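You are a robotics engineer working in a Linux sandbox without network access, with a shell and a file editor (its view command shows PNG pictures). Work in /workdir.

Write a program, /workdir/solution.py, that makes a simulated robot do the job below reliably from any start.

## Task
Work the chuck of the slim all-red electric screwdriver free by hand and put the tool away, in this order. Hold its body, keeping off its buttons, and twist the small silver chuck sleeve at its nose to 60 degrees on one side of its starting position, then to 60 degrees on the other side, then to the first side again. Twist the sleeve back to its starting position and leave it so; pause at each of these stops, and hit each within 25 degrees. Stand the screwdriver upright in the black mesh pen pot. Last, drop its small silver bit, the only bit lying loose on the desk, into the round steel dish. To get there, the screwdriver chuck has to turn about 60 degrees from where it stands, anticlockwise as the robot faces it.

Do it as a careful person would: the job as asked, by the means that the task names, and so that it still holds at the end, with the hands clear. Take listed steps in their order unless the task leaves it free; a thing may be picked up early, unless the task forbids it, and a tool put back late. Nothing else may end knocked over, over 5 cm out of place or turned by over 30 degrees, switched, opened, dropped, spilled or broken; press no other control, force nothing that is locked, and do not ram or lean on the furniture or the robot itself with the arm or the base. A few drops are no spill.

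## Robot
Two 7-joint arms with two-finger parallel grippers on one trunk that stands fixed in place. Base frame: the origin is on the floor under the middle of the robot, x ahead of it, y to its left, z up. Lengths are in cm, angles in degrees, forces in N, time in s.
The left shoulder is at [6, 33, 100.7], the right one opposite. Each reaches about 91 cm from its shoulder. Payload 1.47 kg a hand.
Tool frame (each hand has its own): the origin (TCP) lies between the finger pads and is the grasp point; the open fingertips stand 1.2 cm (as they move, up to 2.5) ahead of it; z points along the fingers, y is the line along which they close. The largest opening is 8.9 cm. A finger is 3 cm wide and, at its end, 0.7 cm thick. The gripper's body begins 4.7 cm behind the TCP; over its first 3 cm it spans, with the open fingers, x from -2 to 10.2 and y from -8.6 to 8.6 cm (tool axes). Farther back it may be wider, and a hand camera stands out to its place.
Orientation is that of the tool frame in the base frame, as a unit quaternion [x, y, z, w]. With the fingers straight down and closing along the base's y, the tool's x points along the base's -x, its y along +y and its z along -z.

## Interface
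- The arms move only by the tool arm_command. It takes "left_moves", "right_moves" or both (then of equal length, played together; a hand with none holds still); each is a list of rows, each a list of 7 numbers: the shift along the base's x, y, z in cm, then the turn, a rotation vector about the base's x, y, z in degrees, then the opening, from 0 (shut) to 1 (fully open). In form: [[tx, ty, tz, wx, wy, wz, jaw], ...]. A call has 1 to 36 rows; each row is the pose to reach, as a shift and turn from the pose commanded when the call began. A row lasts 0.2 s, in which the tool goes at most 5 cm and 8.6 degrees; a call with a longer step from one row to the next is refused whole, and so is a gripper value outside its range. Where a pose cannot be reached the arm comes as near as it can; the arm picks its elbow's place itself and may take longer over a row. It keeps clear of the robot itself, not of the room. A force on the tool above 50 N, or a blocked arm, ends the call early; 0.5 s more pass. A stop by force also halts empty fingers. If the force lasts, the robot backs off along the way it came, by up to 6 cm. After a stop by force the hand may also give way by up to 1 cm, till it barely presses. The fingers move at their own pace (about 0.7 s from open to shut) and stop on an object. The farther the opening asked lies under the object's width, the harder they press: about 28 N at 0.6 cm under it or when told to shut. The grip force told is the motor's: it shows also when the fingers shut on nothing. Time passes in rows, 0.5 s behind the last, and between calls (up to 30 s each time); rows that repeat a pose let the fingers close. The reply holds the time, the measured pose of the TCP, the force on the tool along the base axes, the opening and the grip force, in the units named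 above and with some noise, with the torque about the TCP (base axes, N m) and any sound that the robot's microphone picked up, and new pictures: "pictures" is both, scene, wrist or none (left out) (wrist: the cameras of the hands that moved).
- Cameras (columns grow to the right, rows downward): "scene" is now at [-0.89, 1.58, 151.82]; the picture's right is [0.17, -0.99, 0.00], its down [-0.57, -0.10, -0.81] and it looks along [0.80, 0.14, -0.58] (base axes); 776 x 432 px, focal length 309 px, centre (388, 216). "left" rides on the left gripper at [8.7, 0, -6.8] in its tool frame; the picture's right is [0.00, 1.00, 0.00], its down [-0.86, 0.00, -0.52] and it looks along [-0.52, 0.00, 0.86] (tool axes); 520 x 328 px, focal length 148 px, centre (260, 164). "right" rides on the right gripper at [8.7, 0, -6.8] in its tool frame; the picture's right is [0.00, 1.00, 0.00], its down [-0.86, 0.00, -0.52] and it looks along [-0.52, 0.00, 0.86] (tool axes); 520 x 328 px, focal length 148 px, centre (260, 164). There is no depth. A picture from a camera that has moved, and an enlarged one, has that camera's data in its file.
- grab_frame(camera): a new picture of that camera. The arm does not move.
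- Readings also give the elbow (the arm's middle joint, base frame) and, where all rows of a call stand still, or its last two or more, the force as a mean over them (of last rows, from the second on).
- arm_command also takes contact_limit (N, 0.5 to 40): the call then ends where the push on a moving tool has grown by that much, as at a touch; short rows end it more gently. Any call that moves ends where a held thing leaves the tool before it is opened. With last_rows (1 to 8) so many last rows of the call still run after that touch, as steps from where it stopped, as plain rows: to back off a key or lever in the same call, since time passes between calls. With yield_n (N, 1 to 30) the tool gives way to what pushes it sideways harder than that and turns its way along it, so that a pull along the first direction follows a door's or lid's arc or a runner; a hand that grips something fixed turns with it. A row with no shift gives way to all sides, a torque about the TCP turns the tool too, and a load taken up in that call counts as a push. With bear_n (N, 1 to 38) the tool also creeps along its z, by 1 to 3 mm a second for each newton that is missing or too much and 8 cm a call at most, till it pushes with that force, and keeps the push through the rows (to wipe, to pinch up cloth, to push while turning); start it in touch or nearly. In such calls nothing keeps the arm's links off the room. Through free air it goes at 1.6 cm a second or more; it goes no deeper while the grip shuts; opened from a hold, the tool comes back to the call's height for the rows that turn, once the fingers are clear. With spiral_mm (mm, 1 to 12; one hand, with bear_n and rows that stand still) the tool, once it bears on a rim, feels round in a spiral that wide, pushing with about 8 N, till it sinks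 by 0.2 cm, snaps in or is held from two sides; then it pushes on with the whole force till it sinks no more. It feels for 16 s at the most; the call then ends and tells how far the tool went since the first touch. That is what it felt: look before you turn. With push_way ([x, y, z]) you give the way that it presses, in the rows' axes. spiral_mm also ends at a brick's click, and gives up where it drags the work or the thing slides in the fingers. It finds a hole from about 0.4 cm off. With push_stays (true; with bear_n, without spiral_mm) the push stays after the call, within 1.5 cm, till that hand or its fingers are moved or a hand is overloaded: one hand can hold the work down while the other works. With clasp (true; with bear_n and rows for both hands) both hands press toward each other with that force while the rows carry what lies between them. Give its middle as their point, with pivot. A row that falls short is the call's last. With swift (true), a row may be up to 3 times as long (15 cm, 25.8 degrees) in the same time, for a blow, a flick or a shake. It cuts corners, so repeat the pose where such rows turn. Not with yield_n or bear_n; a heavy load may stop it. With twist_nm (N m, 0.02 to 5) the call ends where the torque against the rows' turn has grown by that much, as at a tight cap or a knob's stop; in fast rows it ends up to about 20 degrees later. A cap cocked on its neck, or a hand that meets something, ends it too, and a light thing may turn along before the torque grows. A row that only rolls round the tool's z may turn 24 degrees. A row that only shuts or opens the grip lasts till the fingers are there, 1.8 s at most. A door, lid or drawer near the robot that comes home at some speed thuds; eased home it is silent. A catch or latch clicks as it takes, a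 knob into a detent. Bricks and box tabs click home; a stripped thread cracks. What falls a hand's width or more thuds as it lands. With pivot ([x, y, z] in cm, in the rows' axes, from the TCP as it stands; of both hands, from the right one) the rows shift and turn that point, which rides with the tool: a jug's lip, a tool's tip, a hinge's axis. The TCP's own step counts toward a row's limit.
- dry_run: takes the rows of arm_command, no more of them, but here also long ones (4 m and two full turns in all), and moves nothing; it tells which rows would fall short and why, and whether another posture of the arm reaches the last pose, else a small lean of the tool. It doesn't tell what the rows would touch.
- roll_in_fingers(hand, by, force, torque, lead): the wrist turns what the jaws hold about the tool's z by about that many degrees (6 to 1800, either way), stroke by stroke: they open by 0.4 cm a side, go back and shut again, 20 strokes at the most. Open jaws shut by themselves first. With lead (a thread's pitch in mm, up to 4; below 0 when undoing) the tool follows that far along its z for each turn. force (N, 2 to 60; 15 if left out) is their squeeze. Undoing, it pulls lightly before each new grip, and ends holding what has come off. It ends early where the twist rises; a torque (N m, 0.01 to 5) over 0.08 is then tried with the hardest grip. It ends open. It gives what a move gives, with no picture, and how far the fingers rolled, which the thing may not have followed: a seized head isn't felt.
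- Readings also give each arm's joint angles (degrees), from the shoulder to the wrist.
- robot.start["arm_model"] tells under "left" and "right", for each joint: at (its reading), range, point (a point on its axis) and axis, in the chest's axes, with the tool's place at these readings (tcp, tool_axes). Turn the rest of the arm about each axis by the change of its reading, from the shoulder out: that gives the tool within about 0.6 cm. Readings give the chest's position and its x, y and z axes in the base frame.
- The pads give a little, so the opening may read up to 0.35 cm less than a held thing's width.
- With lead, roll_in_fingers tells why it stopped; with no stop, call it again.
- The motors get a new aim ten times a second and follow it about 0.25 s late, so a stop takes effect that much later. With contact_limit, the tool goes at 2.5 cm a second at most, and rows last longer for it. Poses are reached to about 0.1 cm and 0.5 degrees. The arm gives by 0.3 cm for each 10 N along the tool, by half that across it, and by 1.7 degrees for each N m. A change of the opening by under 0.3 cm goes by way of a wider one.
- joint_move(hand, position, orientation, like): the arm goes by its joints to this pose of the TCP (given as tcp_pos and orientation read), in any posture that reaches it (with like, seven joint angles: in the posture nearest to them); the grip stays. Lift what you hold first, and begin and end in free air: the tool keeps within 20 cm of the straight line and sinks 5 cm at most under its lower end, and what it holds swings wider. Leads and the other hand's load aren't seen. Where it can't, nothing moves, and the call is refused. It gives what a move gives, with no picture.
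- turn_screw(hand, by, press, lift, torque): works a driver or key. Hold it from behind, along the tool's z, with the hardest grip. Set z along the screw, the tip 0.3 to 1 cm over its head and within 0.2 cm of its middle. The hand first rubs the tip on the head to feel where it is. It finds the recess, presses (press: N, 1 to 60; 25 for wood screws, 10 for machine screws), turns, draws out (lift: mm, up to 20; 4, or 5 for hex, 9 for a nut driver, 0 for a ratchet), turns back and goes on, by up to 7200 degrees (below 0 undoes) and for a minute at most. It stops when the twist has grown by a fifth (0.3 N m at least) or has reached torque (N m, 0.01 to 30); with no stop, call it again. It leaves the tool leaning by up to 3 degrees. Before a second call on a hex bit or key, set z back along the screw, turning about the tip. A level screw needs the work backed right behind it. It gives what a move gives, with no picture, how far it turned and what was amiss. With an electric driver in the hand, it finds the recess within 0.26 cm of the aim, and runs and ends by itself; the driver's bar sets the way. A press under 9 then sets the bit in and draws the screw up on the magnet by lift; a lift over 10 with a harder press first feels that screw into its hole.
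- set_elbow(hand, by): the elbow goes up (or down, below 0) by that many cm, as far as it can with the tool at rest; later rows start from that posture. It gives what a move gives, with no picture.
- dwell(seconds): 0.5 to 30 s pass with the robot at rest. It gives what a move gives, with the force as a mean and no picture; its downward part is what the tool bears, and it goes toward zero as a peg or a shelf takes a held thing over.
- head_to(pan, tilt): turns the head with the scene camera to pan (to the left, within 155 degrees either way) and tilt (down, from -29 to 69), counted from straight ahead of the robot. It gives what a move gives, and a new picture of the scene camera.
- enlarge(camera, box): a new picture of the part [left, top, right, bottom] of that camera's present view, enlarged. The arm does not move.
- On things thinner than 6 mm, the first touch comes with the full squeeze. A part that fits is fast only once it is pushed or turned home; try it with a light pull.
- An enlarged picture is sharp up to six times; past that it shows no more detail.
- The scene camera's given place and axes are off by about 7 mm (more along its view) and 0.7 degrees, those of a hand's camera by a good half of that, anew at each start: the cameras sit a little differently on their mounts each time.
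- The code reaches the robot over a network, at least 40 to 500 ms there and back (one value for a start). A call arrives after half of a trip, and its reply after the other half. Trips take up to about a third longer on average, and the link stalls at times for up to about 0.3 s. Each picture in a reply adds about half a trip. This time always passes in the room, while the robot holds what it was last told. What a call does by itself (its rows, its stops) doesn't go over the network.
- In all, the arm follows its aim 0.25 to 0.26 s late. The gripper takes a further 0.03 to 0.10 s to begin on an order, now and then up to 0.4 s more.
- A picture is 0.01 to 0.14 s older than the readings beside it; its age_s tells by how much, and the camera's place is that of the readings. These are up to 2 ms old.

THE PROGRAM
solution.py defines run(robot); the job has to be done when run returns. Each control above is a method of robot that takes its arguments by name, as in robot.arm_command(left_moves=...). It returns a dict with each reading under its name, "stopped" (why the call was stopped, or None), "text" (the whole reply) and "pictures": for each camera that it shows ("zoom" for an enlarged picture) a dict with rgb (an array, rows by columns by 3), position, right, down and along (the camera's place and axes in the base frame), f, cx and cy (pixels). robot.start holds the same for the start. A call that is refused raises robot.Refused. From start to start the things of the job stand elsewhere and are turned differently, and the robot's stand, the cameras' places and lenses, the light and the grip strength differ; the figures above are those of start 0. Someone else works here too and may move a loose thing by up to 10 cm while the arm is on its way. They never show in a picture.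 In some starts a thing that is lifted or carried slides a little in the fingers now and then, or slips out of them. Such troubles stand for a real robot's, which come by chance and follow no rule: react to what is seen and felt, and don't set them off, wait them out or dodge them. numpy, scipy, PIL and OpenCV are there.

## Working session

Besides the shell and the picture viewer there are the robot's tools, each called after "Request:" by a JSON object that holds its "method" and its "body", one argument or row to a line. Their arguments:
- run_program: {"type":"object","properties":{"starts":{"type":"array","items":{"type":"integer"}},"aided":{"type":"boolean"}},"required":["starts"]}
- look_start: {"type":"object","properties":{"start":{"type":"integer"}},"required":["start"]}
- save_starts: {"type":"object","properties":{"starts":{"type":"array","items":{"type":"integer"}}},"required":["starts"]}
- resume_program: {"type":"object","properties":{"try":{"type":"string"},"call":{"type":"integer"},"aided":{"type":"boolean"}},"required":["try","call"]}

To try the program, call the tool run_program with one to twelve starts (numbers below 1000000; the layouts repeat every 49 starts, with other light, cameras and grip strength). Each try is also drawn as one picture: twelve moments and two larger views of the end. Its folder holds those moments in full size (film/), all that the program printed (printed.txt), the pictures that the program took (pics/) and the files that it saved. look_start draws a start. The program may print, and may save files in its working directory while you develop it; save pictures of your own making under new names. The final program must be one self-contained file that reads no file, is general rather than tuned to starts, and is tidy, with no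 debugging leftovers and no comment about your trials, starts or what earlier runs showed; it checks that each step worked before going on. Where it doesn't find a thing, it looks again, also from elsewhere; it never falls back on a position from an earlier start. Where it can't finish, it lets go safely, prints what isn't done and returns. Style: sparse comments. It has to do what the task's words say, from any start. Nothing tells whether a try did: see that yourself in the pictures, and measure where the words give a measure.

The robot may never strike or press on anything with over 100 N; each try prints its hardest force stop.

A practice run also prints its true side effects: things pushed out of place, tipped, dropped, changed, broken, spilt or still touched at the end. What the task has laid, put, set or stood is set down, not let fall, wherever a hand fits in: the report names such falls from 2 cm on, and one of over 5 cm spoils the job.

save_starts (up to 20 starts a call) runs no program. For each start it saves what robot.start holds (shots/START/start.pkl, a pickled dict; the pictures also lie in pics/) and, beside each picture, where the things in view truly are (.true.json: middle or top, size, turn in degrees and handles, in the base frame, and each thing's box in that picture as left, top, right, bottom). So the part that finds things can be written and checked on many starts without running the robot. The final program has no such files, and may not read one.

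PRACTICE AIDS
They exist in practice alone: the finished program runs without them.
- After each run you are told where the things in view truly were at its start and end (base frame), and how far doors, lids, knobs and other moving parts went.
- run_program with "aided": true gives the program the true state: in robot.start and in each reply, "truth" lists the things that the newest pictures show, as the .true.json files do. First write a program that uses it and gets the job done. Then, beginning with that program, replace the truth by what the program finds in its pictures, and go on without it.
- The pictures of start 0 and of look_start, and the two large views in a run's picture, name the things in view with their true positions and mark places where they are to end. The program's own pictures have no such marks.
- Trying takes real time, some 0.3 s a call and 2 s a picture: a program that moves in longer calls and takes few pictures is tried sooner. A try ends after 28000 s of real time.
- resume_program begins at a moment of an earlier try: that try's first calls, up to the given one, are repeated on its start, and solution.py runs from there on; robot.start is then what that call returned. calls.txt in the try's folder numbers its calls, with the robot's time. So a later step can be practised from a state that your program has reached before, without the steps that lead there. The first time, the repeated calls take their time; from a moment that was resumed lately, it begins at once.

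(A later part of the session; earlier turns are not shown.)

```bash
cd /workdir && cat src/c_body.py && cat src/z_dev.py
```

```text
class Setback(Exception):
    """A step went wrong and has to be begun anew."""


class Body:
    """Moves the arms and takes pictures; knows what stands in the way."""

    def __init__(self, robot):
        self.robot = robot
        self.state = dict(robot.start)
        chest = np.array(self.state["chest position"])
        self.arms = {h: Arm(self.state["arm_model"][h], chest) for h in HANDS}
        self.jaw = {h: 1.0 for h in HANDS}
        self.held = {h: None for h in HANDS}
        self.desk = USUAL_DESK_HEIGHT
        self.obstacles = {}
        self.scene = View(self.state["pictures"]["scene"])
        self.mounts = {}
        for hand in HANDS:
            view, (pos, rot) = View(self.state["pictures"][hand]), self.pose(hand)
            self.mounts[hand] = ((view.pos - pos) @ rot, view.axes @ rot, view)

    def call(self, name, **arguments):
        reply = getattr(self.robot, name)(**arguments)
        self.state.update(reply)
        return reply

    def pose(self, hand):
        return np.array(self.state[hand + "_tcp_pos"]), Rotation.from_quat(self.state[hand + "_orientation"]).as_matrix()

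    def joints(self, hand):
        return np.array(self.state[hand + "_joint angles"])

    def width(self, hand):
        return self.state[hand + "_width"]

    def force(self, hand):
        return np.array(self.state[hand + "_force"])

    def wait(self, seconds):
        self.call("dwell", seconds=seconds)

    def grip(self, hand, width):
        self.jaw[hand] = min(width / FULL_OPENING, 1.0)
        self.call("arm_command", **{hand + "_moves": [[0.0] * 6 + [self.jaw[hand]]] * 2})
        return self.width(hand)

    def line(self, hand, pos, rot=None, step=2.5, swing=6.0, touch=None):
        """Moves the tool straight; True if it was stopped on the way."""
        while True:
            here, facing = self.pose(hand)
            move = np.append(pos - here, np.zeros(3) if rot is None else turn_between(facing, rot))
            count = int(max(np.linalg.norm(move[:3]) / step, np.linalg.norm(move[3:]) / swing)) + 1
            rows = [(move * (i + 1) / count).tolist() + [self.jaw[hand]] for i in range(min(count, 36))]
            guard = {} if touch is None else {"contact_limit": touch}
            if self.call("arm_command", **{hand + "_moves": rows}, **guard)["stopped"]:
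                return True
            if count <= 36 or np.linalg.norm(self.pose(hand)[0] - here) < 1:
                return False

    def nudge(self, hand, shift, **how):
        return self.line(hand, self.pose(hand)[0] + shift, **how)

    def settle(self, hand, pos, rot, within=0.1, **how):
        """A straight move whose small miss is taken out afterwards."""
        for _ in range(3):
            if self.line(hand, pos, rot, **how):
                return True
            here, facing = self.pose(hand)
            if np.linalg.norm(here - pos) < within and np.linalg.norm(turn_between(facing, rot)) < 8 * within:
                break
        return False

    def balls(self, hand):
        centres, radii, kinds = self.arms[hand].balls(self.joints(hand), self.width(hand), self.held[hand])
        return centres[0], radii, kinds

    def clearance(self, hand, q, width=None, held=None, skip=(), other=True, low=1.5):
        """Least free space around the arm in each posture; fingers and load may come to low over the desk."""
        centres, radii, kinds = self.arms[hand].balls(q, self.width(hand) if width is None else width, held or self.held[hand])
        small, moving = kinds <= HELD, kinds <= LINK
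        gaps = [centres[..., 2] - radii - self.desk + np.where(small, 1.5 - low, -2.0)]
        for name, (foot, radius, height) in self.obstacles.items():
            gaps.append((pillar_gap(centres, foot, radius, height) - radii)[:, moving & ~small if name in skip else moving])
        gaps.append(pillar_gap(centres[:, moving], np.array([-3.0, 0, 0]), 5, 165) - radii[moving])
        for arm in self.arms.values():
            gaps.append(pillar_gap(centres[:, moving], arm.shoulder * [1, 1, 0], 8, arm.shoulder[2]) - radii[moving])
        own, upper = kinds <= HAND, kinds == UPPER
        gaps.append(ball_gap(centres[:, own], radii[own], centres[:, upper], radii[upper])[:, None])
        if other:
            others, sizes, _ = self.balls(OTHER[hand])
            gaps.append(ball_gap(centres, radii, others[None], sizes)[:, None])
        return np.concatenate(gaps, 1).min(1)

    def effort(self, hand, q, start=None):
        """A cost of going to each posture and of working in it."""
        arm = self.arms[hand]
        way = np.abs(q - (self.joints(hand) if start is None else start)) @ [1, 1, 1, 0.5, 0.7, 0.5, 0.25]
        cramped = np.clip(25 - arm.slack(q), 0, None) + np.clip(55 - q[:, 3], 0, None) + 0.3 * np.clip(np.abs(q[:, 4]) - 100, 0, None)
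        return 0.01 * way + 0.1 * cramped

    def route(self, hand, goal):
        """Postures to pass through on the way to goal, as low as is clear; None if there is no way."""
        arm, start = self.arms[hand], self.joints(hand)
        ends = np.array([start, goal])
        places, turns = arm.forward(ends)[:2]
        at_ends = self.clearance(hand, ends)
        best = (-0.3, None)
        for lift, pieces in ((lift, pieces) for lift in (0, 4, 8, 13, 19, 27) for pieces in (1, 2, 4)):
            raised = places.copy()
            raised[:, 2] = np.maximum(places[:, 2], places[:, 2].min() + lift)
            tops, good = arm.solve(raised, turns, ends, steps=20, settle=False)
            tops[~good] = arm.place(ends, raised)[~good]
            share = np.linspace(0, 1, pieces + 1)[1:-1, None]
            middle = arm.place(tops[0] + share * (tops[1] - tops[0]), raised[0] + share * (raised[1] - raised[0])) if pieces > 1 else []
            stops = np.array([start, tops[0], *middle, tops[1], goal])
            stops = stops[np.append(np.abs(np.diff(stops, axis=0)).max(1) > 1.5, True)]
            if len(stops) == 1:
                return stops
            path = np.stack([np.linspace(a, b, 16) for a, b in zip(stops, stops[1:])])
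            tool = arm.forward(path.reshape(-1, 7))[0].reshape(-1, 16, 3)
            if np.linalg.norm(tool - np.linspace(tool[:, 0], tool[:, -1], 16, axis=1), axis=-1).max() > 7:
                continue
            away = np.linalg.norm(tool.reshape(-1, 1, 3) - places, axis=-1)
            wanted = np.minimum(2.5, (at_ends + 0.2 * away).min(1))
            spare = (self.clearance(hand, path.reshape(-1, 7)) - wanted).min()
            if spare > -0.15:
                return stops[1:]
            best = max(best, (spare + 0.7, stops[1:]), key=lambda b: b[0])
        return best[1]

    def travel(self, hand, goal):
        stops = self.route(hand, goal)
        if stops is None:
            return False
        for q in stops:
            pos, rot = (v[0] for v in self.arms[hand].forward(q)[:2])
            try:
                reply = self.call("joint_move", hand=hand, position=pos.tolist(), like=q.tolist(),
                                  orientation=Rotation.from_matrix(rot).as_quat().tolist())
            except self.robot.Refused:
                return False
            if reply["stopped"]:
                raise Setback(f"the {hand} arm was stopped: {reply['stopped']}")
        return True

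    def reach(self, hand, poses, costs=None, need=1.5):
        """Goes to the handiest of these (position, orientation) poses; its index, or None."""
        index, q = self.arms[hand].postures([p[0] for p in poses], [p[1] for p in poses])
        if not len(q):
            return None
        room = self.clearance(hand, q)
        cost = self.effort(hand, q) + 0.3 * np.clip(4 - room, 0, None) + (0 if costs is None else np.asarray(costs)[index])
        for k in [k for k in np.argsort(cost) if room[k] >= need][:5]:
            if self.travel(hand, q[k]):
                return index[k]
        return None

    def park(self, hand):
        shoulder = self.arms[hand].shoulder
        side = np.sign(shoulder[1])
        poses = [(shoulder + [24, side * out, up], frame(-UP, heading(-100 * side))) for out, up in ((22, 7), (22, 14), (10, 14))]
        return self.reach(hand, poses, costs=[0, 2, 4]) is not None

    def hover(self, hand, point, distance):
        """Brings the hand's camera to look down on a point from about that far."""
        outward = unit((point - self.arms[hand].shoulder) * [1, 1, 0])
        leans = (0, 25, 50)
        turns = [turn(np.cross(outward, UP), lean) @ frame(-UP, heading(a)) for lean in leans for a in range(0, 360, 45)]
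        poses = [(point - rot @ [2.0, 0, distance], rot) for rot in turns]
        return self.reach(hand, poses, costs=np.repeat(leans, 8) * 0.08, need=2.5) is not None

    def nearest_hands(self, point):
        return sorted(HANDS, key=lambda h: np.linalg.norm(point - self.arms[h].shoulder))

    def camera(self, name):
        """The present place and axes of a camera, with its last picture."""
        if name == "scene":
            return self.scene
        (pos, rot), (offset, axes, view) = self.pose(name), self.mounts[name]
        view.pos, view.axes = pos + rot @ offset, axes @ rot.T
        return view

    def look(self, name, around=None):
        """A new picture, enlarged to the given points if there are any."""
        camera = self.camera(name)
        if around is None:
            picture = self.call("grab_frame", camera=name)["pictures"][name]
        else:
            uv = np.clip(camera.pixel(np.reshape(around, (-1, 3))), 0, camera.size)
            size = camera.size * np.clip((np.ptp(uv, axis=0) / camera.size).max(), 1 / 6, 1)
            corner = np.clip((uv.min(0) + uv.max(0) - size) / 2, 0, camera.size - size)
            box = [int(v) for v in (*corner, *(corner + size))]
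            picture = self.call("enlarge", camera=name, box=box)["pictures"]["zoom"]
        return View(picture, camera.pos, camera.axes)

    def face(self, point):
        way = point - self.scene.pos
        tilt = np.degrees(np.arctan2(-way[2], np.hypot(*way[:2])))
        picture = self.call("head_to", pan=float(np.clip(azimuth_of(way), -150, 150)), tilt=float(np.clip(tilt, 20, 68)))["pictures"]["scene"]
        self.scene = View(picture)
        return self.scene

    def calibrate(self, hand):
        """Finds where the hand's camera really sits."""
        if self.width(hand) < FULL_OPENING - 0.2:
            self.grip(hand, FULL_OPENING)
        best = (np.zeros(3), 0.25)
        for _ in range(4):
            pos, rot = self.pose(hand)
            view = self.look(hand, pos + np.array([[1.5, -6.5, 2.5], [1.5, 6.5, 2.5], [-1.5, 0, -3]]) @ rot.T)
            best = max(best, mount_shift(view, pos, rot, self.width(hand)), key=lambda found: found[1])
            if best[1] > 0.45:
                break
            self.reach(hand, [(pos, turn(UP, angle) @ rot) for angle in (50, -50)])
        offset, axes, view = self.mounts[hand]
        self.mounts[hand] = (offset + best[0], axes, view)


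def pillar_gap(points, foot, radius, height):
    out = np.linalg.norm(points[..., :2] - foot[:2], axis=-1) - radius
    over = points[..., 2] - foot[2] - height
    return np.hypot(np.maximum(out, 0), np.maximum(over, 0)) + np.minimum(np.maximum(out, over), 0)


def ball_gap(a, a_radii, b, b_radii):
    squares = (a * a).sum(-1)[:, :, None] + (b * b).sum(-1)[:, None] - 2 * a @ b.transpose(0, 2, 1)
    return (np.sqrt(np.maximum(squares, 0)) - a_radii[:, None] - b_radii).min((1, 2))


import pickle, time, traceback
np.set_printoptions(precision=2, suppress=True, linewidth=200)


DROP, SEED = 0.22, 0
LOG = open("log.txt", "w", buffering=1)


class Dev(Job):
    def __init__(self, robot):
        self.truth, self.views = {}, []
        super().__init__(robot)
        self.take(robot.start)

    def take(self, reply):
        for t in reply.get("truth") or []:
            if "centre" in t: self.truth[t["name"]] = t

    def call(self, name, **a):
        hand = getattr(self, "holder", None) or getattr(self, "bit_hand", None)
        if DROP and hand and self.jaw[hand] < 0.3 and (a.get("hand") == hand or hand + "_moves" in a and np.abs(a[hand + "_moves"][-1][:3]).max() > 2.5):
            self.rng = getattr(self, "rng", None) or np.random.default_rng(int(abs(self.scene.pos[0]) * 1e4) + SEED)
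            kind = "driver" if self.holder else "bit"
            self.drops = getattr(self, "drops", {"driver": 0, "bit": 0})
            if self.drops[kind] < 3 and self.rng.random() < DROP:
                self.drops[kind] += 1
                self.note("DROP", kind, self.pose(hand)[0], [f.name for f in traceback.extract_stack()[-5:-1]])
                for jaw in (0.45, 0.45, self.jaw[hand]):
                    self.state.update(self.robot.arm_command(**{hand + "_moves": [[0.0] * 6 + [jaw]] * 2}))
                if name == "joint_move": raise Setback("test drop")
        r = super().call(name, **a)
        self.take(r)
        self.count = getattr(self, "count", 0) + 1
        if r.get("stopped") and "contact_limit" not in a:
            self.note("STOPPED", name, r["stopped"])
        return r

    def note(self, *a):
        LOG.write(" ".join(map(str, ["%d t=%.0f" % (getattr(self, "count", 0), self.state["time"]), *[round(float(x), 2) if isinstance(x, (float, np.floating)) else x for x in a]])) + "\n")

    def look(self, name, around=None):
        v = super().look(name, around)
        who = [f.name for f in traceback.extract_stack()[-3:-1]]
        self.views.append((who, name, v.rgb.astype(np.uint8), v.pos.copy(), v.axes.copy(), v.f, v.centre, dict(self.truth),
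                           {h: (*self.pose(h), self.width(h)) for h in HANDS}))
        return v

    def err(self, tag, d):
        t, c = self.truth.get("red electric screwdriver"), self.truth.get("screwdriver chuck")
        if d is None or not t:
            return self.note(tag, None if d is None else (d.middle, d.nose))
        self.note(tag, "mid", d.middle - t["centre"], *(["nose", d.nose - c["axis"], "chuck", d.at(8.7) - c["centre"]] if c and tag == "see_chuck" else []))

    def see_driver(self, camera):
        d = super().see_driver(camera); self.err("see_driver " + camera, d); return d

    def see_tail(self, *a, **k):
        d = super().see_tail(*a, **k); self.err("see_tail", d); return d

    def see_chuck(self, *a, **k):
        d = super().see_chuck(*a, **k); self.err("see_chuck", d); return d

    def check_hold(self):
        r = super().check_hold(); self.err("hold w=%.2f" % self.width(self.holder), self.carried()); return r

    def see_vessel(self, name, camera, near, reach):
        p = super().see_vessel(name, camera, near, reach)
        t = self.truth.get({"pot": "pen pot", "dish": "steel parts dish"}[name])
        if camera != "scene" or p is None or reach > 20:
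            self.note("see", name, camera, p if p is None or not t else (p - t["centre"])[:2])
        return p

    def roll_to(self, angle):
        super().roll_to(angle)
        tw = OTHER[self.holder]
        self.look(tw, self.carried().box(5, 9, 2))
        self.note("rolled", self.chuck_angle, "true", self.truth.get("screwdriver chuck", {}).get("now"), self.width(self.holder), self.width(tw), self.force(tw))

    def see_bit(self, camera, *a):
        b = super().see_bit(camera, *a); t = self.truth.get("fitted cross bit")
        self.note("see_bit", camera, None if b is None else b[0] - (t["centre"] if t else 0))
        return b

    def pick_driver(self):
        super().pick_driver(); self.note("picked", self.holder)

    def trouble(self, t):
        self.note("SETBACK", t if isinstance(t, Setback) else "Error " + traceback.format_exc()[-600:], [(h, round(self.width(h), 2), self.pose(h)[0]) for h in HANDS])
        super().trouble(t)

    def recover(self):
        self.wait(1.0)
        for c in (self.holder or self.bit_hand, "scene"):
            if c: self.look(c)
        self.note("TRUTH", *[(k[:9], self.truth[k]["centre"], self.truth[k].get("tilt"), self.truth[k].get("yaw")) for k in ("red electric screwdriver", "fitted cross bit") if k in self.truth])
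        super().recover()


def run(robot):
    job = Dev(robot)
    job.carry_out()
    job.note("cpu", time.process_time())
    try:
        job.face(job.last_seen); job.look("scene")
        job.note("END", *[(k[:9], job.truth[k]["centre"], job.truth[k].get("tilt")) for k in ("red electric screwdriver", "pen pot", "fitted cross bit", "steel parts dish")])
    except Exception: pass
    robot.head_to(pan=150, tilt=-20)
    pickle.dump(job.views, open("views.pkl", "wb"))

    def conv(x):
        if isinstance(x, (View, Arm, Grid, Driver)): return ("OBJ", type(x).__name__, x.__dict__)
        if isinstance(x, dict): return {k: conv(v) for k, v in x.items()}
        if isinstance(x, tuple): return tuple(conv(v) for v in x)
        return x
    pickle.dump(conv({k: v for k, v in job.__dict__.items() if k not in ("robot", "views")}), open("job.pkl", "wb"))
```

```bash
cd /workdir && sed -n 1,370p src/d_job.py
```

```text
VESSELS = {"pot": (pot_score, POT_RADIUS, POT_HEIGHT), "dish": (dish_score, DISH_RADIUS, DISH_HEIGHT)}
PAD_CORNERS = np.array([[-1.5, 0, 2.48], [1.5, 0, 2.48]])
GRASP_OPENING, DESK_GAP = 3.4, 0.12
# Grips on the lying body: the wrist's tilt toward the nose, and where along the body the pads end.
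WORKING_GRIPS = [(tilt, 1.7) for tilt in (35, 42, 29)]
MOVING_GRIPS = [(tilt, along) for tilt in (0, 15, -20, 35, 50) for along in (1.7, -0.5, -2.5, -4.0)]
CHUCK_DEPTH = 0.75
BIT_OPENING, BIT_SQUEEZE = 4.0, 0.55
HEAD_ERROR = 3.5


def grasp_pose(driver, tilt, along):
    rot = frame(-heading(azimuth_of(driver.nose), 90 - tilt), -driver.nose)
    corners = PAD_CORNERS @ rot.T
    return driver.at(along) - (BODY_RADIUS - DESK_GAP) * UP - [*corners[0, :2], corners[:, 2].min()], rot


def holding_poses(held, driver, count):
    """Tool poses all round the axis that put the held screwdriver at this pose."""
    base = frame(driver.nose, driver.across()[0]) @ frame(held.nose, held.across()[0]).T
    turns = np.array([turn(driver.nose, a) @ base for a in np.linspace(0, 360, count, endpoint=False)])
    return driver.middle - turns @ held.middle, turns


def chuck_point(driver):
    """Where the TCP stands when the fingertips hold the sleeve."""
    return driver.at(CHUCK_END - CHUCK_DEPTH + tip_length(CHUCK_WIDTH))


class Job(Body):
    def __init__(self, robot):
        super().__init__(robot)
        self.holder = None
        self.last_seen = self.desk * UP + 55 * heading(azimuth_of(self.scene.axes[2]))
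        self.grid = Grid((-20, -110), (110, 110), 0.5)
        self.room = None
        self.stops = list(STOPS)
        self.chuck_angle = 0.0
        self.last_nose = np.zeros(3)
        self.touched_level = np.inf
        self.doubts = 0
        self.bit_place = None
        self.bit_hand = None
        self.bit_moved = False

    # Finding things

    def search(self, what, find, near):
        """Calls find with a camera at ever more places until it gives something."""
        if not self.scene.sees(near, 60):
            self.face(near)
        spots = [self.desk * UP + 56 * heading(a) for a in range(-90, 91, 30)]
        spots += [self.obstacles[name][0] + 16 * heading(a) for name in VESSELS if name in self.obstacles for a in (-90, 0, 90)]
        spots.sort(key=lambda spot: np.linalg.norm(spot - near))
        found = find("scene")
        for spot in [near, *spots]:
            if found is None:
                self.face(spot)
                found = find("scene")
            if found is None:
                hand = next((h for h in self.nearest_hands(spot) if h != self.holder and self.hover(h, spot, 27)), None)
                if hand:
                    found = find(hand)
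                    self.park(hand)
        if found is None:
            raise Setback(f"the {what} was not found")
        return found

    def see_vessel(self, name, camera, near, reach):
        score, radius, height = VESSELS[name]
        place = np.array([*near[:2], self.desk])
        for span, step, enough in ((reach, 0.6, 0.25), (1.8, 0.3, 0.42)):
            outline = np.vstack([place + (radius + span + 2) * circle(12) + z * UP for z in (0, height)])
            places = Grid.around(place, span, step).points(self.desk).reshape(-1, 3)
            place, value = find_round(self.look(camera, outline if span < 20 else None), score, places)
            if value < enough:
                return None
        known = self.obstacles.get(name)
        if known is None or camera != "scene" or np.linalg.norm(place - known[0]) > HEAD_ERROR:
            self.obstacles[name] = (place, radius + 0.3, height)
        return self.obstacles[name][0]

    def find_vessel(self, name):
        near = self.obstacles[name][0] if name in self.obstacles else self.last_seen
        return self.search(name, lambda camera: self.see_vessel(name, camera, near, 60), near)

    def check_vessels(self, hand=None):
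        """Notes if the pot or the dish has been moved, as far as the head or that hand can see."""
        for name in VESSELS:
            place = self.obstacles[name][0]
            close = hand and np.linalg.norm((place - self.pose(hand)[0])[:2]) < 30 and self.camera(hand).sees(place, 20)
            if not close or self.see_vessel(name, hand, place, 13) is None:
                self.see_vessel(name, "scene", place, 13)

    def see_driver(self, camera):
        driver, _ = find_lying_driver(self.look(camera), self.desk)
        if driver is None:
            return None
        driver, plain = find_lying_driver(self.look(camera, driver.box(-9, 9, 4)), self.desk, self.last_nose)
        if plain < 0.2:
            return None
        self.last_seen, self.last_nose = driver.middle - BODY_RADIUS * UP, driver.nose
        return driver

    def find_driver(self):
        return self.search("screwdriver", self.see_driver, self.last_seen)

    def map_desk(self, driver):
        """Notes how much bare desk there is around each point."""
        bare = bare_desk(self.look("scene"), self.grid, self.desk, self.last_seen)
        points = self.grid.points(driver.middle[2])
        along = np.clip((points - driver.middle) @ driver.nose, -BODY_END, CHUCK_END)
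        closed = ndimage.binary_closing(bare, np.ones((11, 11), bool))
        bare |= closed & (np.linalg.norm(points - driver.at(along), axis=-1) < 4)
        labels, _ = ndimage.label(~bare)
        bare |= np.bincount(labels.ravel())[labels] * self.grid.step ** 2 < 14
        self.room = ndimage.distance_transform_edt(bare) * self.grid.step

    def prepare(self):
        for hand in HANDS:
            self.calibrate(hand)

    def survey(self):
        for hand in HANDS:
            self.park(hand)
        driver = self.find_driver()
        self.face(self.last_seen)
        self.map_desk(driver)
        for name in VESSELS:
            self.find_vessel(name)
        self.see_bit("scene")

    # Taking the screwdriver up

    def pot_postures(self, hand, held, pot):
        """Postures that stand the held screwdriver in the pot, with their costs."""
        arm = self.arms[hand]
        pos, rot = holding_poses(held, Driver(pot + (POT_FLOOR + BODY_END) * UP, UP), 18)
        index, low = arm.postures(pos, rot)
        if not len(low):
            return low, np.empty(0)
        short = pos[index] + (POT_HEIGHT + 2) * UP - 3.5 * unit(rot[index, :, 2] * [1, 1, 0])
        high, good = arm.solve(short, rot[index], low, steps=25, settle=False)
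        room = self.clearance(hand, low, 2 * BODY_RADIUS, held, skip=("pot",), other=False, low=0.0)
        cost = self.effort(hand, low, low) + self.effort(hand, high, high)
        good &= (room > -1.0) & (np.abs(high - low).max(1) < 50)
        return high[good], cost[good]

    def grasp_plans(self, driver, working):
        """Hands, grips and postures for the lying screwdriver, the best first; a working grip also serves for the pot."""
        plans = []
        for grip, hand in itertools.product(WORKING_GRIPS if working else MOVING_GRIPS, HANDS):
            pos, rot = grasp_pose(driver, *grip)
            _, q = self.arms[hand].postures(pos, rot)
            if not len(q):
                continue
            room = self.clearance(hand, q, GRASP_OPENING, other=False, low=-1.5)
            cost = self.effort(hand, q) + np.clip(1.5 - room, 0, None)
            if not working:
                cost += 3 * np.clip(2.5 - room, 0, None) + 0.02 * abs(grip[0]) - 0.3 * grip[1]
            elif room.max() > 0.2:
                later = self.pot_postures(hand, driver.in_tool(pos, rot), self.obstacles["pot"][0])[1]
                cost += later.min(initial=np.inf) + 0.3 * abs(grip[0] - WORKING_GRIPS[0][0])
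            plans += [(c, hand, grip, posture) for c, posture, r in zip(cost, q, room) if r > 0.2 and np.isfinite(c)]
        return sorted(plans, key=lambda plan: plan[0])

    def go_over(self, driver):
        """Brings a hand over the screwdriver; the hand and its grip."""
        for working in (True, False):
            for _, hand, grip, q in self.grasp_plans(driver, working)[:6]:
                pos, rot = grasp_pose(driver, *grip)
                self.park(OTHER[hand])
                above, good = self.arms[hand].solve(pos + 12 * UP, rot, q, steps=25, settle=False)
                if good[0] and self.travel(hand, above[0]):
                    return hand, grip
        raise Setback("the screwdriver is out of reach")

    def see_tail(self, hand, driver, along):
        return fit_lying(self.look(hand, driver.box(-BODY_END, 1, 2.2)), (-99, along - 2.7), driver)

    def pick_driver(self):
        driver = self.find_driver()
        for _ in range(5):
            hand, grip = self.go_over(driver)
            self.grip(hand, FULL_OPENING)
            seen = self.see_driver(hand)
            if seen is None:
                self.park(hand)
                driver = self.find_driver()
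                continue
            shift, driver = seen.differs(driver), seen
            self.check_vessels(hand)
            low, good = self.arms[hand].solve(*grasp_pose(driver, *grip), self.joints(hand), steps=25, settle=False)
            clear = good[0] and self.clearance(hand, low, GRASP_OPENING, low=-1.5)[0] > 0
            self.note("grip", hand, grip, shift, clear)
            if shift < 5 and clear and self.close_on_driver(hand, driver, grip):
                return
        raise Setback("the screwdriver could not be taken")

    def close_on_driver(self, hand, driver, grip):
        self.grip(hand, GRASP_OPENING)
        pos, rot = grasp_pose(driver, *grip)
        self.line(hand, pos + 11 * UP, rot)
        for height, allowed in ((3.5, 1.5), (1.0, 0.6)):
            pos, rot = grasp_pose(driver, *grip)
            stopped = self.settle(hand, pos + height * UP, rot, within=0.15, touch=4, step=0.5)
            seen = None if stopped else self.see_tail(hand, driver, grip[1])
            if seen is None or seen.differs(driver) > allowed:
                self.nudge(hand, (12 - height) * UP)
                return False
            driver = seen
        pos, rot = grasp_pose(driver, *grip)
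        self.line(hand, pos + 0.8 * UP, rot)
        touched = self.line(hand, pos - 1.2 * UP, rot, step=0.15, touch=3)
        here, facing = self.pose(hand)
        level = (here + PAD_CORNERS @ facing.T)[:, 2].min()
        self.note("touch level", level, "seen", driver.middle[2] - BODY_RADIUS)
        self.nudge(hand, DESK_GAP * UP)
        if not touched or not 1.3 < self.grip(hand, 0) < 2.1:
            self.grip(hand, GRASP_OPENING)
            self.nudge(hand, 11 * UP)
            return False
        self.desk = self.touched_level = min(level, self.touched_level)
        held = Driver([*driver.middle[:2], level + BODY_RADIUS], driver.nose).in_tool(*self.pose(hand))
        self.holder, self.held[hand] = hand, Driver(held.middle * [1, 0, 1], held.nose * [1, 0, 1])
        self.last_nose, self.doubts = np.zeros(3), 0
        self.nudge(hand, 3 * UP, step=0.7)
        if grip in WORKING_GRIPS:
            self.check_hold()
        return True

    def hold_will_do(self):
        """Whether the pads are clear of the buttons and the pot can be reached with the present hold."""
        held = self.held[self.holder]
        pads_end = (PAD_CORNERS[0, 0] - held.middle[0]) / held.nose[0]
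        if self.doubts > 1 or pads_end > (BUTTONS_FROM if self.stops else BODY_END - 2):
            return False
        return len(self.pot_postures(self.holder, held, self.obstacles["pot"][0])[0]) > 0

    def free_spots(self):
        """Points on the desk, 5 cm apart."""
        return self.grid.points(self.desk)[::10, ::10].reshape(-1, 3)

    def room_at(self, points):
        room = self.grid.lookup(self.room, points)
        for thing in self.obstacles.values():
            room = np.minimum(room, pillar_gap(points, *thing))
        return room

    def lay_down(self):
        """Lays the screwdriver on bare desk, where it can be taken with a working grip."""
        hand, held, now = self.holder, self.held[self.holder], self.carried()
        arm, pot = self.arms[hand], self.obstacles["pot"][0]
        self.check_vessels()
        spots = self.free_spots()
        places = []
        for spot in spots[self.room_at(spots) > 3]:
            for nose in (heading(azimuth_of(-spot) + a) for a in (0, 30, -30, 60, -60)):
                driver = Driver(spot + BODY_RADIUS * UP, nose)
                axis = driver.at(np.linspace(-BODY_END, BODY_END, 7))
                room = self.room_at(axis).min()
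                if self.bit_place is not None:
                    room = min(room, np.linalg.norm(axis - self.bit_place, axis=1).min() - 2)
                if room > 1:
                    crowded = np.clip(6 - room, 0, None) + np.clip(20 - np.linalg.norm(axis - pot, axis=1).min(), 0, None)
                    places.append((crowded + 0.1 * driver.differs(now) + 0.2 * max(np.hypot(*spot[:2]) - 62, 0), driver))
        plans = []
        for cost, driver in sorted(places, key=lambda place: place[0])[:25]:
            rot = frame(driver.nose, np.cross(UP, driver.nose)) @ frame(held.nose, np.eye(3)[1]).T
            pos = driver.middle - rot @ held.middle
            _, q = arm.postures(pos + 3 * UP, rot)
            if len(q) and arm.solve(pos - UP, rot, q[0], steps=20, settle=False)[1][0]:
                again = self.grasp_plans(driver, True)
                costs = cost + self.effort(hand, q) + (again[0][0] if again else 50)
                plans += [(c, posture, driver, pos, rot) for c, posture in zip(costs, q) if self.clearance(hand, posture)[0] > 1]
                if again and len(plans) > 8:
                    break
        for _, q, driver, pos, rot in sorted(plans, key=lambda plan: plan[0]):
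            if self.travel(hand, q):
                self.note("lay", driver.__dict__)
                self.line(hand, pos - 1.5 * UP, rot, step=0.25, touch=3)
                self.grip(hand, GRASP_OPENING)
                self.holder, self.held[hand] = None, None
                self.last_seen = driver.middle - BODY_RADIUS * UP
                self.nudge(hand, 10 * UP, step=1.5)
                self.park(hand)
                return
        raise Setback("there is no place to lay the screwdriver down")

    def carried(self):
        return self.held[self.holder].in_room(*self.pose(self.holder))

    def check_hold(self):
        """Makes sure that the screwdriver is still in the fingers and notes how it sits there; how far it has slid."""
        hand, guess = self.holder, self.carried()
        if self.width(hand) < 1.2:
            raise Setback("the screwdriver slipped out")
        side = self.pose(hand)[1][:, 1]
        deep = np.cross(side, guess.nose)
        sight = (self.look(hand, guess.box(-BODY_END, 1, 3)), TAIL_PART)
        seen = fit_driver([sight], guess, np.array([guess.nose, 0.1 * deep, 0.2 * side]), np.array([deep, 0.2 * side]), reach=3)
        if seen is None:
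            raise Setback("the screwdriver doesn't show in the fingers")
        if seen.differs(guess) > 0.5:
            self.note("HOLD MOVED", seen.differs(guess), seen.in_tool(*self.pose(hand)).__dict__)
            self.held[hand] = seen.in_tool(*self.pose(hand))
        return seen.differs(guess)

    # Twisting the chuck

    def station_plans(self, driver):
        """Pairs of postures in which one hand holds the screwdriver so and the other can twist it."""
        holder, twister = self.holder, OTHER[self.holder]
        _, q = self.arms[holder].postures(*holding_poses(self.held[holder], driver, 12))
        turns = np.array([turn(driver.nose, a) @ frame(-driver.nose, driver.across()[0]) for a in range(0, 360, 30)])
        index, p = self.arms[twister].postures(np.tile(chuck_point(driver), (12, 1)), turns)
        if not len(q) or not len(p):
            return []
        back, good = self.arms[twister].solve(np.tile(chuck_point(driver) + 6 * driver.nose, (len(p), 1)), turns[index], p, 20, False)
        rolled = p[:, None] + np.outer([-65, -30, 0, 30, 65], np.eye(7)[6])
        good &= self.arms[twister].slack(rolled).min(1) > 8
        room_q = self.clearance(holder, q, other=False, low=-1.0)
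        room_p = self.clearance(twister, rolled.reshape(-1, 7), 3.0, other=False).reshape(len(p), -1).min(1)
        mine, radii, kinds = self.arms[holder].balls(q, self.width(holder))
        theirs, sizes, _ = self.arms[twister].balls(rolled.reshape(-1, 7), 3.0)
        plans = []
        for i in np.flatnonzero(room_q > 2):
            room = np.minimum(ball_gap(theirs, sizes, mine[i][None], radii).reshape(len(p), -1).min(1), room_p)
            cost = self.effort(twister, p) + self.effort(holder, q[i:i + 1]) + 0.6 * np.clip(4 - room, 0, None)
            plans += [(cost[k], q[i], back[k]) for k in np.flatnonzero(good & (room > 1.5))]
        return plans

    def go_to_station(self):
        """Holds the screwdriver nose up, low over bare desk, and brings the other hand over it."""
        holder, twister = self.holder, OTHER[self.holder]
        spots = self.free_spots()
        room = self.grid.lookup(self.room, spots)
        pot, shoulder = self.obstacles["pot"][0], self.arms[twister].shoulder
        far = np.max([np.linalg.norm((spots - arm.shoulder)[:, :2], axis=1) for arm in self.arms.values()], 0)
        gap = np.min([pillar_gap(spots, *thing) for thing in self.obstacles.values()], 0)
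        costs = (0.03 * np.linalg.norm(spots - pot, axis=1) + 0.03 * np.linalg.norm(spots - self.last_seen, axis=1)
                 + 0.3 * np.clip(12 - room, 0, None) + 0.2 * np.clip(12 - gap, 0, None) + 0.15 * np.clip(far - 64, 0, None))
        order = [k for k in np.argsort(costs) if room[k] > 2.5 and gap[k] > 4][:10]
        for lean in (0, 25, 45, 60):
            plans = []
            for k in order:
                nose = heading(azimuth_of(shoulder - spots[k]), 90 - lean)
                driver = Driver(spots[k] + (1 + BODY_RADIUS * np.sin(np.radians(lean))) * UP + BODY_END * nose, nose)
                plans += [(cost + costs[k], *postures) for cost, *postures in self.station_plans(driver)]
            for cost, q, back in sorted(plans, key=lambda plan: plan[0])[:4]:
                if self.travel(holder, q):
                    self.note("station", lean, cost, q, back)
                    if self.check_hold() > 1.0:
                        raise Setback("the screwdriver slid in the fingers")
                    self.grip(twister, 4.0)
                    if self.travel(twister, back):
                        return
        raise Setback("there is no place where both hands reach the screwdriver")

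    def see_chuck(self, middle):
        """Measures the held screwdriver with both hands' cameras."""
        holder, twister, guess = self.holder, OTHER[self.holder], self.carried()
        sights = []
        for roll in (-45, 45):
            self.line(twister, chuck_point(guess) + 3.5 * guess.nose, frame(-guess.nose, turn(guess.nose, roll) @ middle), swing=8)
            sights.append((self.look(twister, guess.box(-3, CHUCK_END, 2.5)), WHOLE))
        sights.append((self.look(holder, guess.box(-BODY_END, 1, 2.5)), TAIL_PART))
        driver = fit_driver(sights, guess, np.eye(3), guess.across())
```

```bash
cd /workdir && sed -n 371,720p src/d_job.py
```

```text
        if driver is None:
            raise Setback("the chuck doesn't show")
        self.held[holder] = driver.in_tool(*self.pose(holder))
        if driver.differs(guess) > 1.5:
            raise Setback("the screwdriver slid in the fingers")
        return driver

    def twist_chuck(self):
        self.go_to_station()
        holder, twister = self.holder, OTHER[self.holder]
        middle = self.pose(twister)[1][:, 0]
        driver = self.see_chuck(middle)
        rot = frame(-driver.nose, turn(driver.nose, self.chuck_angle) @ middle)
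        self.grip(twister, 2.2)
        self.settle(twister, chuck_point(driver) + 1.5 * driver.nose, rot, swing=8)
        if self.settle(twister, chuck_point(driver), rot, within=0.06, step=0.3, touch=3):
            raise Setback("the fingers met something beside the chuck")
        if not CHUCK_WIDTH - 0.45 < self.grip(twister, 0) < CHUCK_WIDTH + 0.2:
            raise Setback("the fingers missed the chuck")
        while self.stops:
            self.roll_to(self.stops[0])
            self.wait(2.0)
            self.stops.pop(0)
        self.grip(twister, 3.0)
        self.nudge(twister, 6 * driver.nose)
        self.park(twister)

    def roll_to(self, angle):
        twister = OTHER[self.holder]
        pos, before = self.pose(twister)
        axis, by = -before[:, 2], angle - self.chuck_angle
        count = int(abs(by) / 6) + 1
        rows = [[0.0] * 3 + (axis * by * (i + 1) / count).tolist() + [0.0] for i in range(count)]
        reply = self.call("arm_command", **{twister + "_moves": rows})
        self.chuck_angle += turn_between(before, self.pose(twister)[1]) @ axis
        if reply["stopped"] or self.width(twister) < CHUCK_WIDTH - 0.45 or self.width(self.holder) < 1.2:
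            raise Setback("the hold was lost while twisting")

    # Putting the screwdriver away

    def go_over_pot(self):
        """Carries the screwdriver to just short of the pot and finds its rim; where the pot stands."""
        hand = self.holder
        self.check_vessels()
        pot = self.obstacles["pot"][0]
        for _ in range(4):
            q, cost = self.pot_postures(hand, self.held[hand], pot)
            if not len(q) or not any(self.travel(hand, q[k]) for k in np.argsort(cost + self.effort(hand, q))[:4]):
                raise Setback("the pot is out of reach")
            self.check_hold()
            seen = self.see_vessel("pot", hand, pot, 13)
            if seen is not None and np.linalg.norm(seen - pot) < 4:
                return seen
            pot = self.find_vessel("pot") if seen is None else seen
        raise Setback("the pot doesn't show under the hand")

    def stand_in_pot(self):
        hand = self.holder
        pot = self.go_over_pot()
        for _ in range(3):
            held = self.held[hand]
            rot = frame(UP, self.pose(hand)[1][:, 1]) @ frame(held.nose, np.eye(3)[1]).T
            pos = pot + (POT_FLOOR + BODY_END) * UP + 1.2 * unit(rot[:, 2] * [1, 1, 0]) - rot @ held.middle
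            self.line(hand, pos + (POT_HEIGHT + 0.7) * UP, rot, step=1.5)
            self.check_hold()
            before, pot = pot, self.see_vessel("pot", hand, pot, 3)
            if pot is None:
                raise Setback("the pot is no longer under the hand")
            if np.linalg.norm(pot - before) < 0.8 and held is self.held[hand]:
                break
        stopped = self.line(hand, pos + 1.0 * UP, rot, step=0.5, touch=4) or self.line(hand, pos - 0.8 * UP, rot, step=0.15, touch=3)
        self.note("lowered", stopped, self.pose(hand)[0] - pos, self.force(hand))
        if self.pose(hand)[0][2] > pos[2] + 1.2:
            self.line(hand, pos + (POT_HEIGHT + 4) * UP, rot, step=1.0)
            raise Setback("the screwdriver met something on its way into the pot")
        self.grip(hand, 2.6)
        self.holder, self.held[hand] = None, None
        self.nudge(hand, 2 * UP - 7 * rot[:, 2], step=0.8)
        self.last_seen = pot
        if not self.stands_in_pot(hand):
            raise Setback("the screwdriver doesn't stand in the pot")
        self.note_stowed()
        self.park(hand)

    def note_stowed(self):
        self.obstacles["screwdriver"] = (self.obstacles["pot"][0], 7.0, POT_FLOOR + BODY_END + CHUCK_END)

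    def stands_in_pot(self, camera):
        """Whether red shows just above the pot's rim and again higher up."""
        pot = self.obstacles["pot"][0]
        view = self.look(camera, np.vstack([pot + 8 * circle(8) + z * UP for z in (5, 19)]))
        red = red_mask(view).astype(np.float32)
        for height, radius in ((POT_HEIGHT + 1, 3.6), (POT_HEIGHT + 4.5, 6.0)):
            disc = pot + height * UP + np.multiply.outer(np.linspace(0, radius, 12), circle(48))
            if (view.sample(red, disc) * view.sees(disc)).sum() < 3:
                return False
        return True

    def already_in_pot(self):
        """Whether the head and a hand both see the screwdriver in the pot, and neither sees it lying."""
        pot = self.obstacles["pot"][0]
        self.face(pot)
        if self.see_driver("scene") or not self.stands_in_pot("scene"):
            return False
        self.note_stowed()
        hand = next((h for h in self.nearest_hands(pot) if self.hover(h, pot * [0.85, 0.85, 1], 27)), None)
        found = hand is None or not self.see_driver(hand) and self.stands_in_pot(hand)
        if hand:
            self.park(hand)
        if not found:
            del self.obstacles["screwdriver"]
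        return found

    def work_screwdriver(self):
        if not self.stops and self.holder is None and self.already_in_pot():
            return
        for _ in range(3):
            if self.holder is None:
                self.pick_driver()
            if self.hold_will_do():
                break
            self.lay_down()
        else:
            raise Setback("there is no hold on the screwdriver that reaches the pot")
        if self.stops:
            self.twist_chuck()
        self.stand_in_pot()

    # The bit

    def see_bit(self, camera, reaches=(16, 70)):
        """The bit lying on the desk, as its middle and direction, or None."""
        near = self.last_seen if self.bit_place is None else self.bit_place
        by_bare_desk = ndimage.distance_transform_edt(self.room < 2) * self.grid.step < 7
        for reach in reaches[self.bit_place is None:]:
            grid = Grid.around(near, reach, 0.1 if reach < 30 else 0.16)
            view = self.look(camera, near + 1.2 * reach * circle(8) if reach < 30 else None)
            points = grid.points(self.desk)
            allowed = self.grid.lookup(by_bare_desk.astype(np.float32), points) > 0.5
            for foot, radius, height in (self.obstacles[name] for name in VESSELS):
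                for share in np.linspace(0, 1, 4):
                    passing = points + share * height / (view.pos[2] - self.desk) * (view.pos - points)
                    allowed &= np.linalg.norm((passing - foot)[..., :2], axis=-1) > radius - 1.7 + share
            for score, point, _ in find_bits(view, grid, self.desk, allowed, 6):
                found = score > 0.06 and measure_bit(self.look(camera, point + 5 * circle(8)), point, self.desk, 1.5)
                if found:
                    self.bit_place = found[0]
                    return found
        return None

    def dish_poses(self):
        """Poses with the fingers down, over the dish's floor."""
        dish = self.obstacles["dish"][0]
        spots = np.vstack([dish, dish + 2.0 * unit(-dish * [1, 1, 0])]) + (DISH_HEIGHT + 5.5) * UP
        return [(spot, frame(-UP, heading(a))) for spot in spots for a in range(0, 360, 30)]

    def go_over_bit(self, point, way):
        """Brings a hand over the bit that reaches the dish as well; which one."""
        rots = np.array([frame(-UP, sign * np.cross(UP, way)) for sign in (1, -1)])
        pos = np.tile([*point[:2], self.desk + tip_length(BIT_OPENING)], (2, 1))
        behind_dish = np.clip(10 - np.linalg.norm((pos + 5 * rots[:, :, 0] - self.obstacles["dish"][0])[:, :2], axis=1), 0, None)
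        plans = []
        for hand, arm in self.arms.items():
            index, low = arm.postures(pos, rots)
            if len(low):
                high, good = arm.solve(pos[index] + 10 * UP, rots[index], low, steps=25, settle=False)
                room = self.clearance(hand, low, BIT_OPENING, other=False, low=-1.5)
                to_dish = len(arm.postures(*zip(*self.dish_poses()))[1])
                cost = self.effort(hand, low) + 2 * np.clip(1.5 - room, 0, None) + behind_dish[index] + (0 if to_dish else 20)
                plans += [(c, hand, q) for c, q in zip(cost[good], high[good])]
        for _, hand, q in sorted(plans, key=lambda plan: plan[0]):
            self.park(OTHER[hand])
            if self.travel(hand, q):
                return hand
        raise Setback("the bit is out of reach")

    def pick_bit(self):
        self.check_vessels()
        bit = self.search("bit", self.see_bit, self.last_seen if self.bit_place is None else self.bit_place)
        for _ in range(5):
            hand = self.go_over_bit(*bit)
            self.grip(hand, FULL_OPENING)
            before, bit = bit, self.see_bit(hand, (14,))
            if bit is None:
                break
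            self.check_vessels(hand)
            if np.linalg.norm(bit[0] - before[0]) < 4 and abs(bit[1] @ before[1]) > 0.9 and self.close_on_bit(hand, *bit):
                return
        raise Setback("the bit could not be taken")

    def close_on_bit(self, hand, point, way):
        """Takes the bit by its two ends; it is too low for a firm hold on its sides."""
        across = np.cross(UP, way)
        rot = frame(-UP, across * np.sign(across @ self.pose(hand)[1][:, 0]))
        tips = np.array([*point[:2], self.desk + tip_length(BIT_OPENING)])
        self.grip(hand, BIT_OPENING)
        aside = self.way_past_dish(tips, rot)
        self.note("aside", aside)
        self.line(hand, tips + aside + 9 * UP, rot)
        touched = self.settle(hand, tips + aside + 0.8 * UP, rot, within=0.15, step=0.5, touch=4)
        if aside.any() and not touched:
            touched = self.settle(hand, tips + 0.8 * UP, rot, within=0.15, step=0.25, touch=15)
        touched = touched or self.line(hand, tips - 0.8 * UP, rot, step=0.15, touch=3)
        if touched and self.pose(hand)[0][2] < tips[2] + 0.3:
            self.nudge(hand, 0.06 * UP)
            self.grip(hand, BIT_LENGTH - BIT_SQUEEZE)
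            self.note("bit shut", self.pose(hand)[0] - tips, self.width(hand), self.force(hand))
            if self.holds_bit(hand):
                self.bit_hand = hand
                self.nudge(hand, 7 * UP, step=1.5)
                self.check_bit()
                return True
            self.grip(hand, BIT_OPENING)
        self.nudge(hand, 9 * UP)
        return False

    def way_past_dish(self, pos, rot):
        """How far aside the hand has to come down to miss the dish's rim; from there it eases the dish off the bit."""
        dish, balls = self.obstacles["dish"], hand_balls(BIT_OPENING)
        shifts = np.outer(np.arange(0, 7, 0.5), unit((pos - dish[0]) * [1, 1, 0]))
        gaps = (pillar_gap(pos + shifts[:, None] + balls[:, :3] @ rot.T, *dish) - balls[:, 3]).min(1)
        return shifts[np.argmax(np.minimum(gaps, 0.2))]

    def holds_bit(self, hand):
        return abs(self.width(hand) - BIT_LENGTH) < 0.3

    def check_bit(self):
        if not self.holds_bit(self.bit_hand):
            raise Setback("the bit slipped out")

    def lower_bit(self, level):
        """Sets the held bit down on a level under the hand."""
        hand = self.bit_hand
        floor = np.array([*self.pose(hand)[0][:2], level + tip_length(BIT_LENGTH)])
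        touched = self.line(hand, floor + 0.8 * UP, step=0.5, touch=4) or self.line(hand, floor - 0.6 * UP, step=0.15, touch=3)
        self.note("dish touch", touched, self.pose(hand)[0] - floor, self.width(hand))
        self.check_bit()
        if self.pose(hand)[0][2] > floor[2] + 0.7:
            self.nudge(hand, 6 * UP)
            raise Setback("the bit met something on its way down")
        self.nudge(hand, 0.1 * UP)
        self.grip(hand, BIT_OPENING)
        self.bit_hand, self.bit_moved = None, True
        self.nudge(hand, 8 * UP, step=1.5)

    def shows_in_dish(self, hand):
        dish = self.obstacles["dish"][0] + DISH_FLOOR * UP
        return measure_bit(self.look(hand, dish + DISH_RADIUS * circle(12)), dish, dish[2], DISH_RADIUS - 1.8, on_steel=True) is not None

    def bit_in_dish(self):
        """Looks into the dish from two heights."""
        for distance in (14, 20):
            dish = self.obstacles["dish"][0]
            hand = next((h for h in self.nearest_hands(dish) if self.hover(h, dish, distance)), None)
            if hand:
                self.grip(hand, FULL_OPENING)
                found = self.see_vessel("dish", hand, dish, 13) is not None and self.shows_in_dish(hand)
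                self.park(hand)
                if found:
                    return True
        return False

    def stow_bit(self):
        if self.bit_hand is None:
            if self.bit_moved:
                self.face(self.bit_place)
                if not self.see_bit("scene") and self.bit_in_dish():
                    return
            self.pick_bit()
        hand = self.bit_hand
        for _ in range(4):
            if self.reach(hand, self.dish_poses(), costs=np.repeat([0, 2], 12)) is None:
                raise Setback("the dish is out of reach")
            dish = self.see_vessel("dish", hand, self.obstacles["dish"][0], 13)
            self.check_bit()
            if dish is None:
                self.find_vessel("dish")
            elif np.linalg.norm((dish - self.pose(hand)[0])[:2]) < 2.7:
                break
        else:
            raise Setback("the dish doesn't show under the hand")
        self.lower_bit(self.desk + DISH_FLOOR)
        if not self.shows_in_dish(hand):
            raise Setback("the bit doesn't show in the dish")
        self.park(hand)

    # Setbacks

    def recover(self):
        """Notes what has been lost and draws the empty hands back from the work."""
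        self.wait(1.0)
        self.doubts += 1
        if self.holder and self.width(self.holder) < 1.2:
            self.last_seen = np.array([*self.carried().middle[:2], self.desk])
            self.held[self.holder], self.holder = None, None
        if self.bit_hand and not self.holds_bit(self.bit_hand):
            self.bit_place = np.array([*self.pose(self.bit_hand)[0][:2], self.desk])
            self.bit_hand, self.bit_moved = None, True
        empty = [hand for hand in HANDS if hand not in (self.holder, self.bit_hand)]
        for hand in empty:
            if self.width(hand) < 3:
                self.grip(hand, GRASP_OPENING)
        for hand in empty:
            pos, rot = self.pose(hand)
            if pos[2] < self.desk + 26:
                self.nudge(hand, 3 * UP - 6 * rot[:, 2], step=1.0)
            self.park(hand)

    def let_go(self):
        """Sets down what is still held."""
        if self.holder:
            self.lay_down()
        if self.bit_hand:
            spots = self.free_spots()
            spots = spots[self.room_at(spots) > 4]
            spots = spots[np.argsort(np.linalg.norm(spots - self.pose(self.bit_hand)[0], axis=1))[:6]]
            self.reach(self.bit_hand, [(spot + 9 * UP, frame(-UP, heading(a))) for spot in spots for a in range(0, 360, 90)])
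            self.lower_bit(self.desk)
        for hand in HANDS:
            self.park(hand)

    def attempt(self, step, tries):
        for number in range(tries):
            try:
                if number:
                    self.recover()
                step()
                return True
            except Exception as trouble:
                self.trouble(trouble)
        return False

    def trouble(self, trouble):
        print(f"Setback: {trouble}.")

    def carry_out(self):
        steps = ((self.prepare, 2), (self.survey, 2), (self.work_screwdriver, 15), (self.stow_bit, 10))
        if all(self.attempt(*step) for step in steps):
            print("The chuck is worked free, the screwdriver stands in the pot and the bit lies in the dish.")
            return
        self.attempt(self.recover, 1)
        self.attempt(self.let_go, 3)
        left = ["twist the chuck"] * bool(self.stops) + ["stand the screwdriver in the pot"] * ("screwdriver" not in self.obstacles)
        print("Not done: " + ", ".join(left + ["drop the bit into the dish"]) + ".")


def run(robot):
    Job(robot).carry_out()
```

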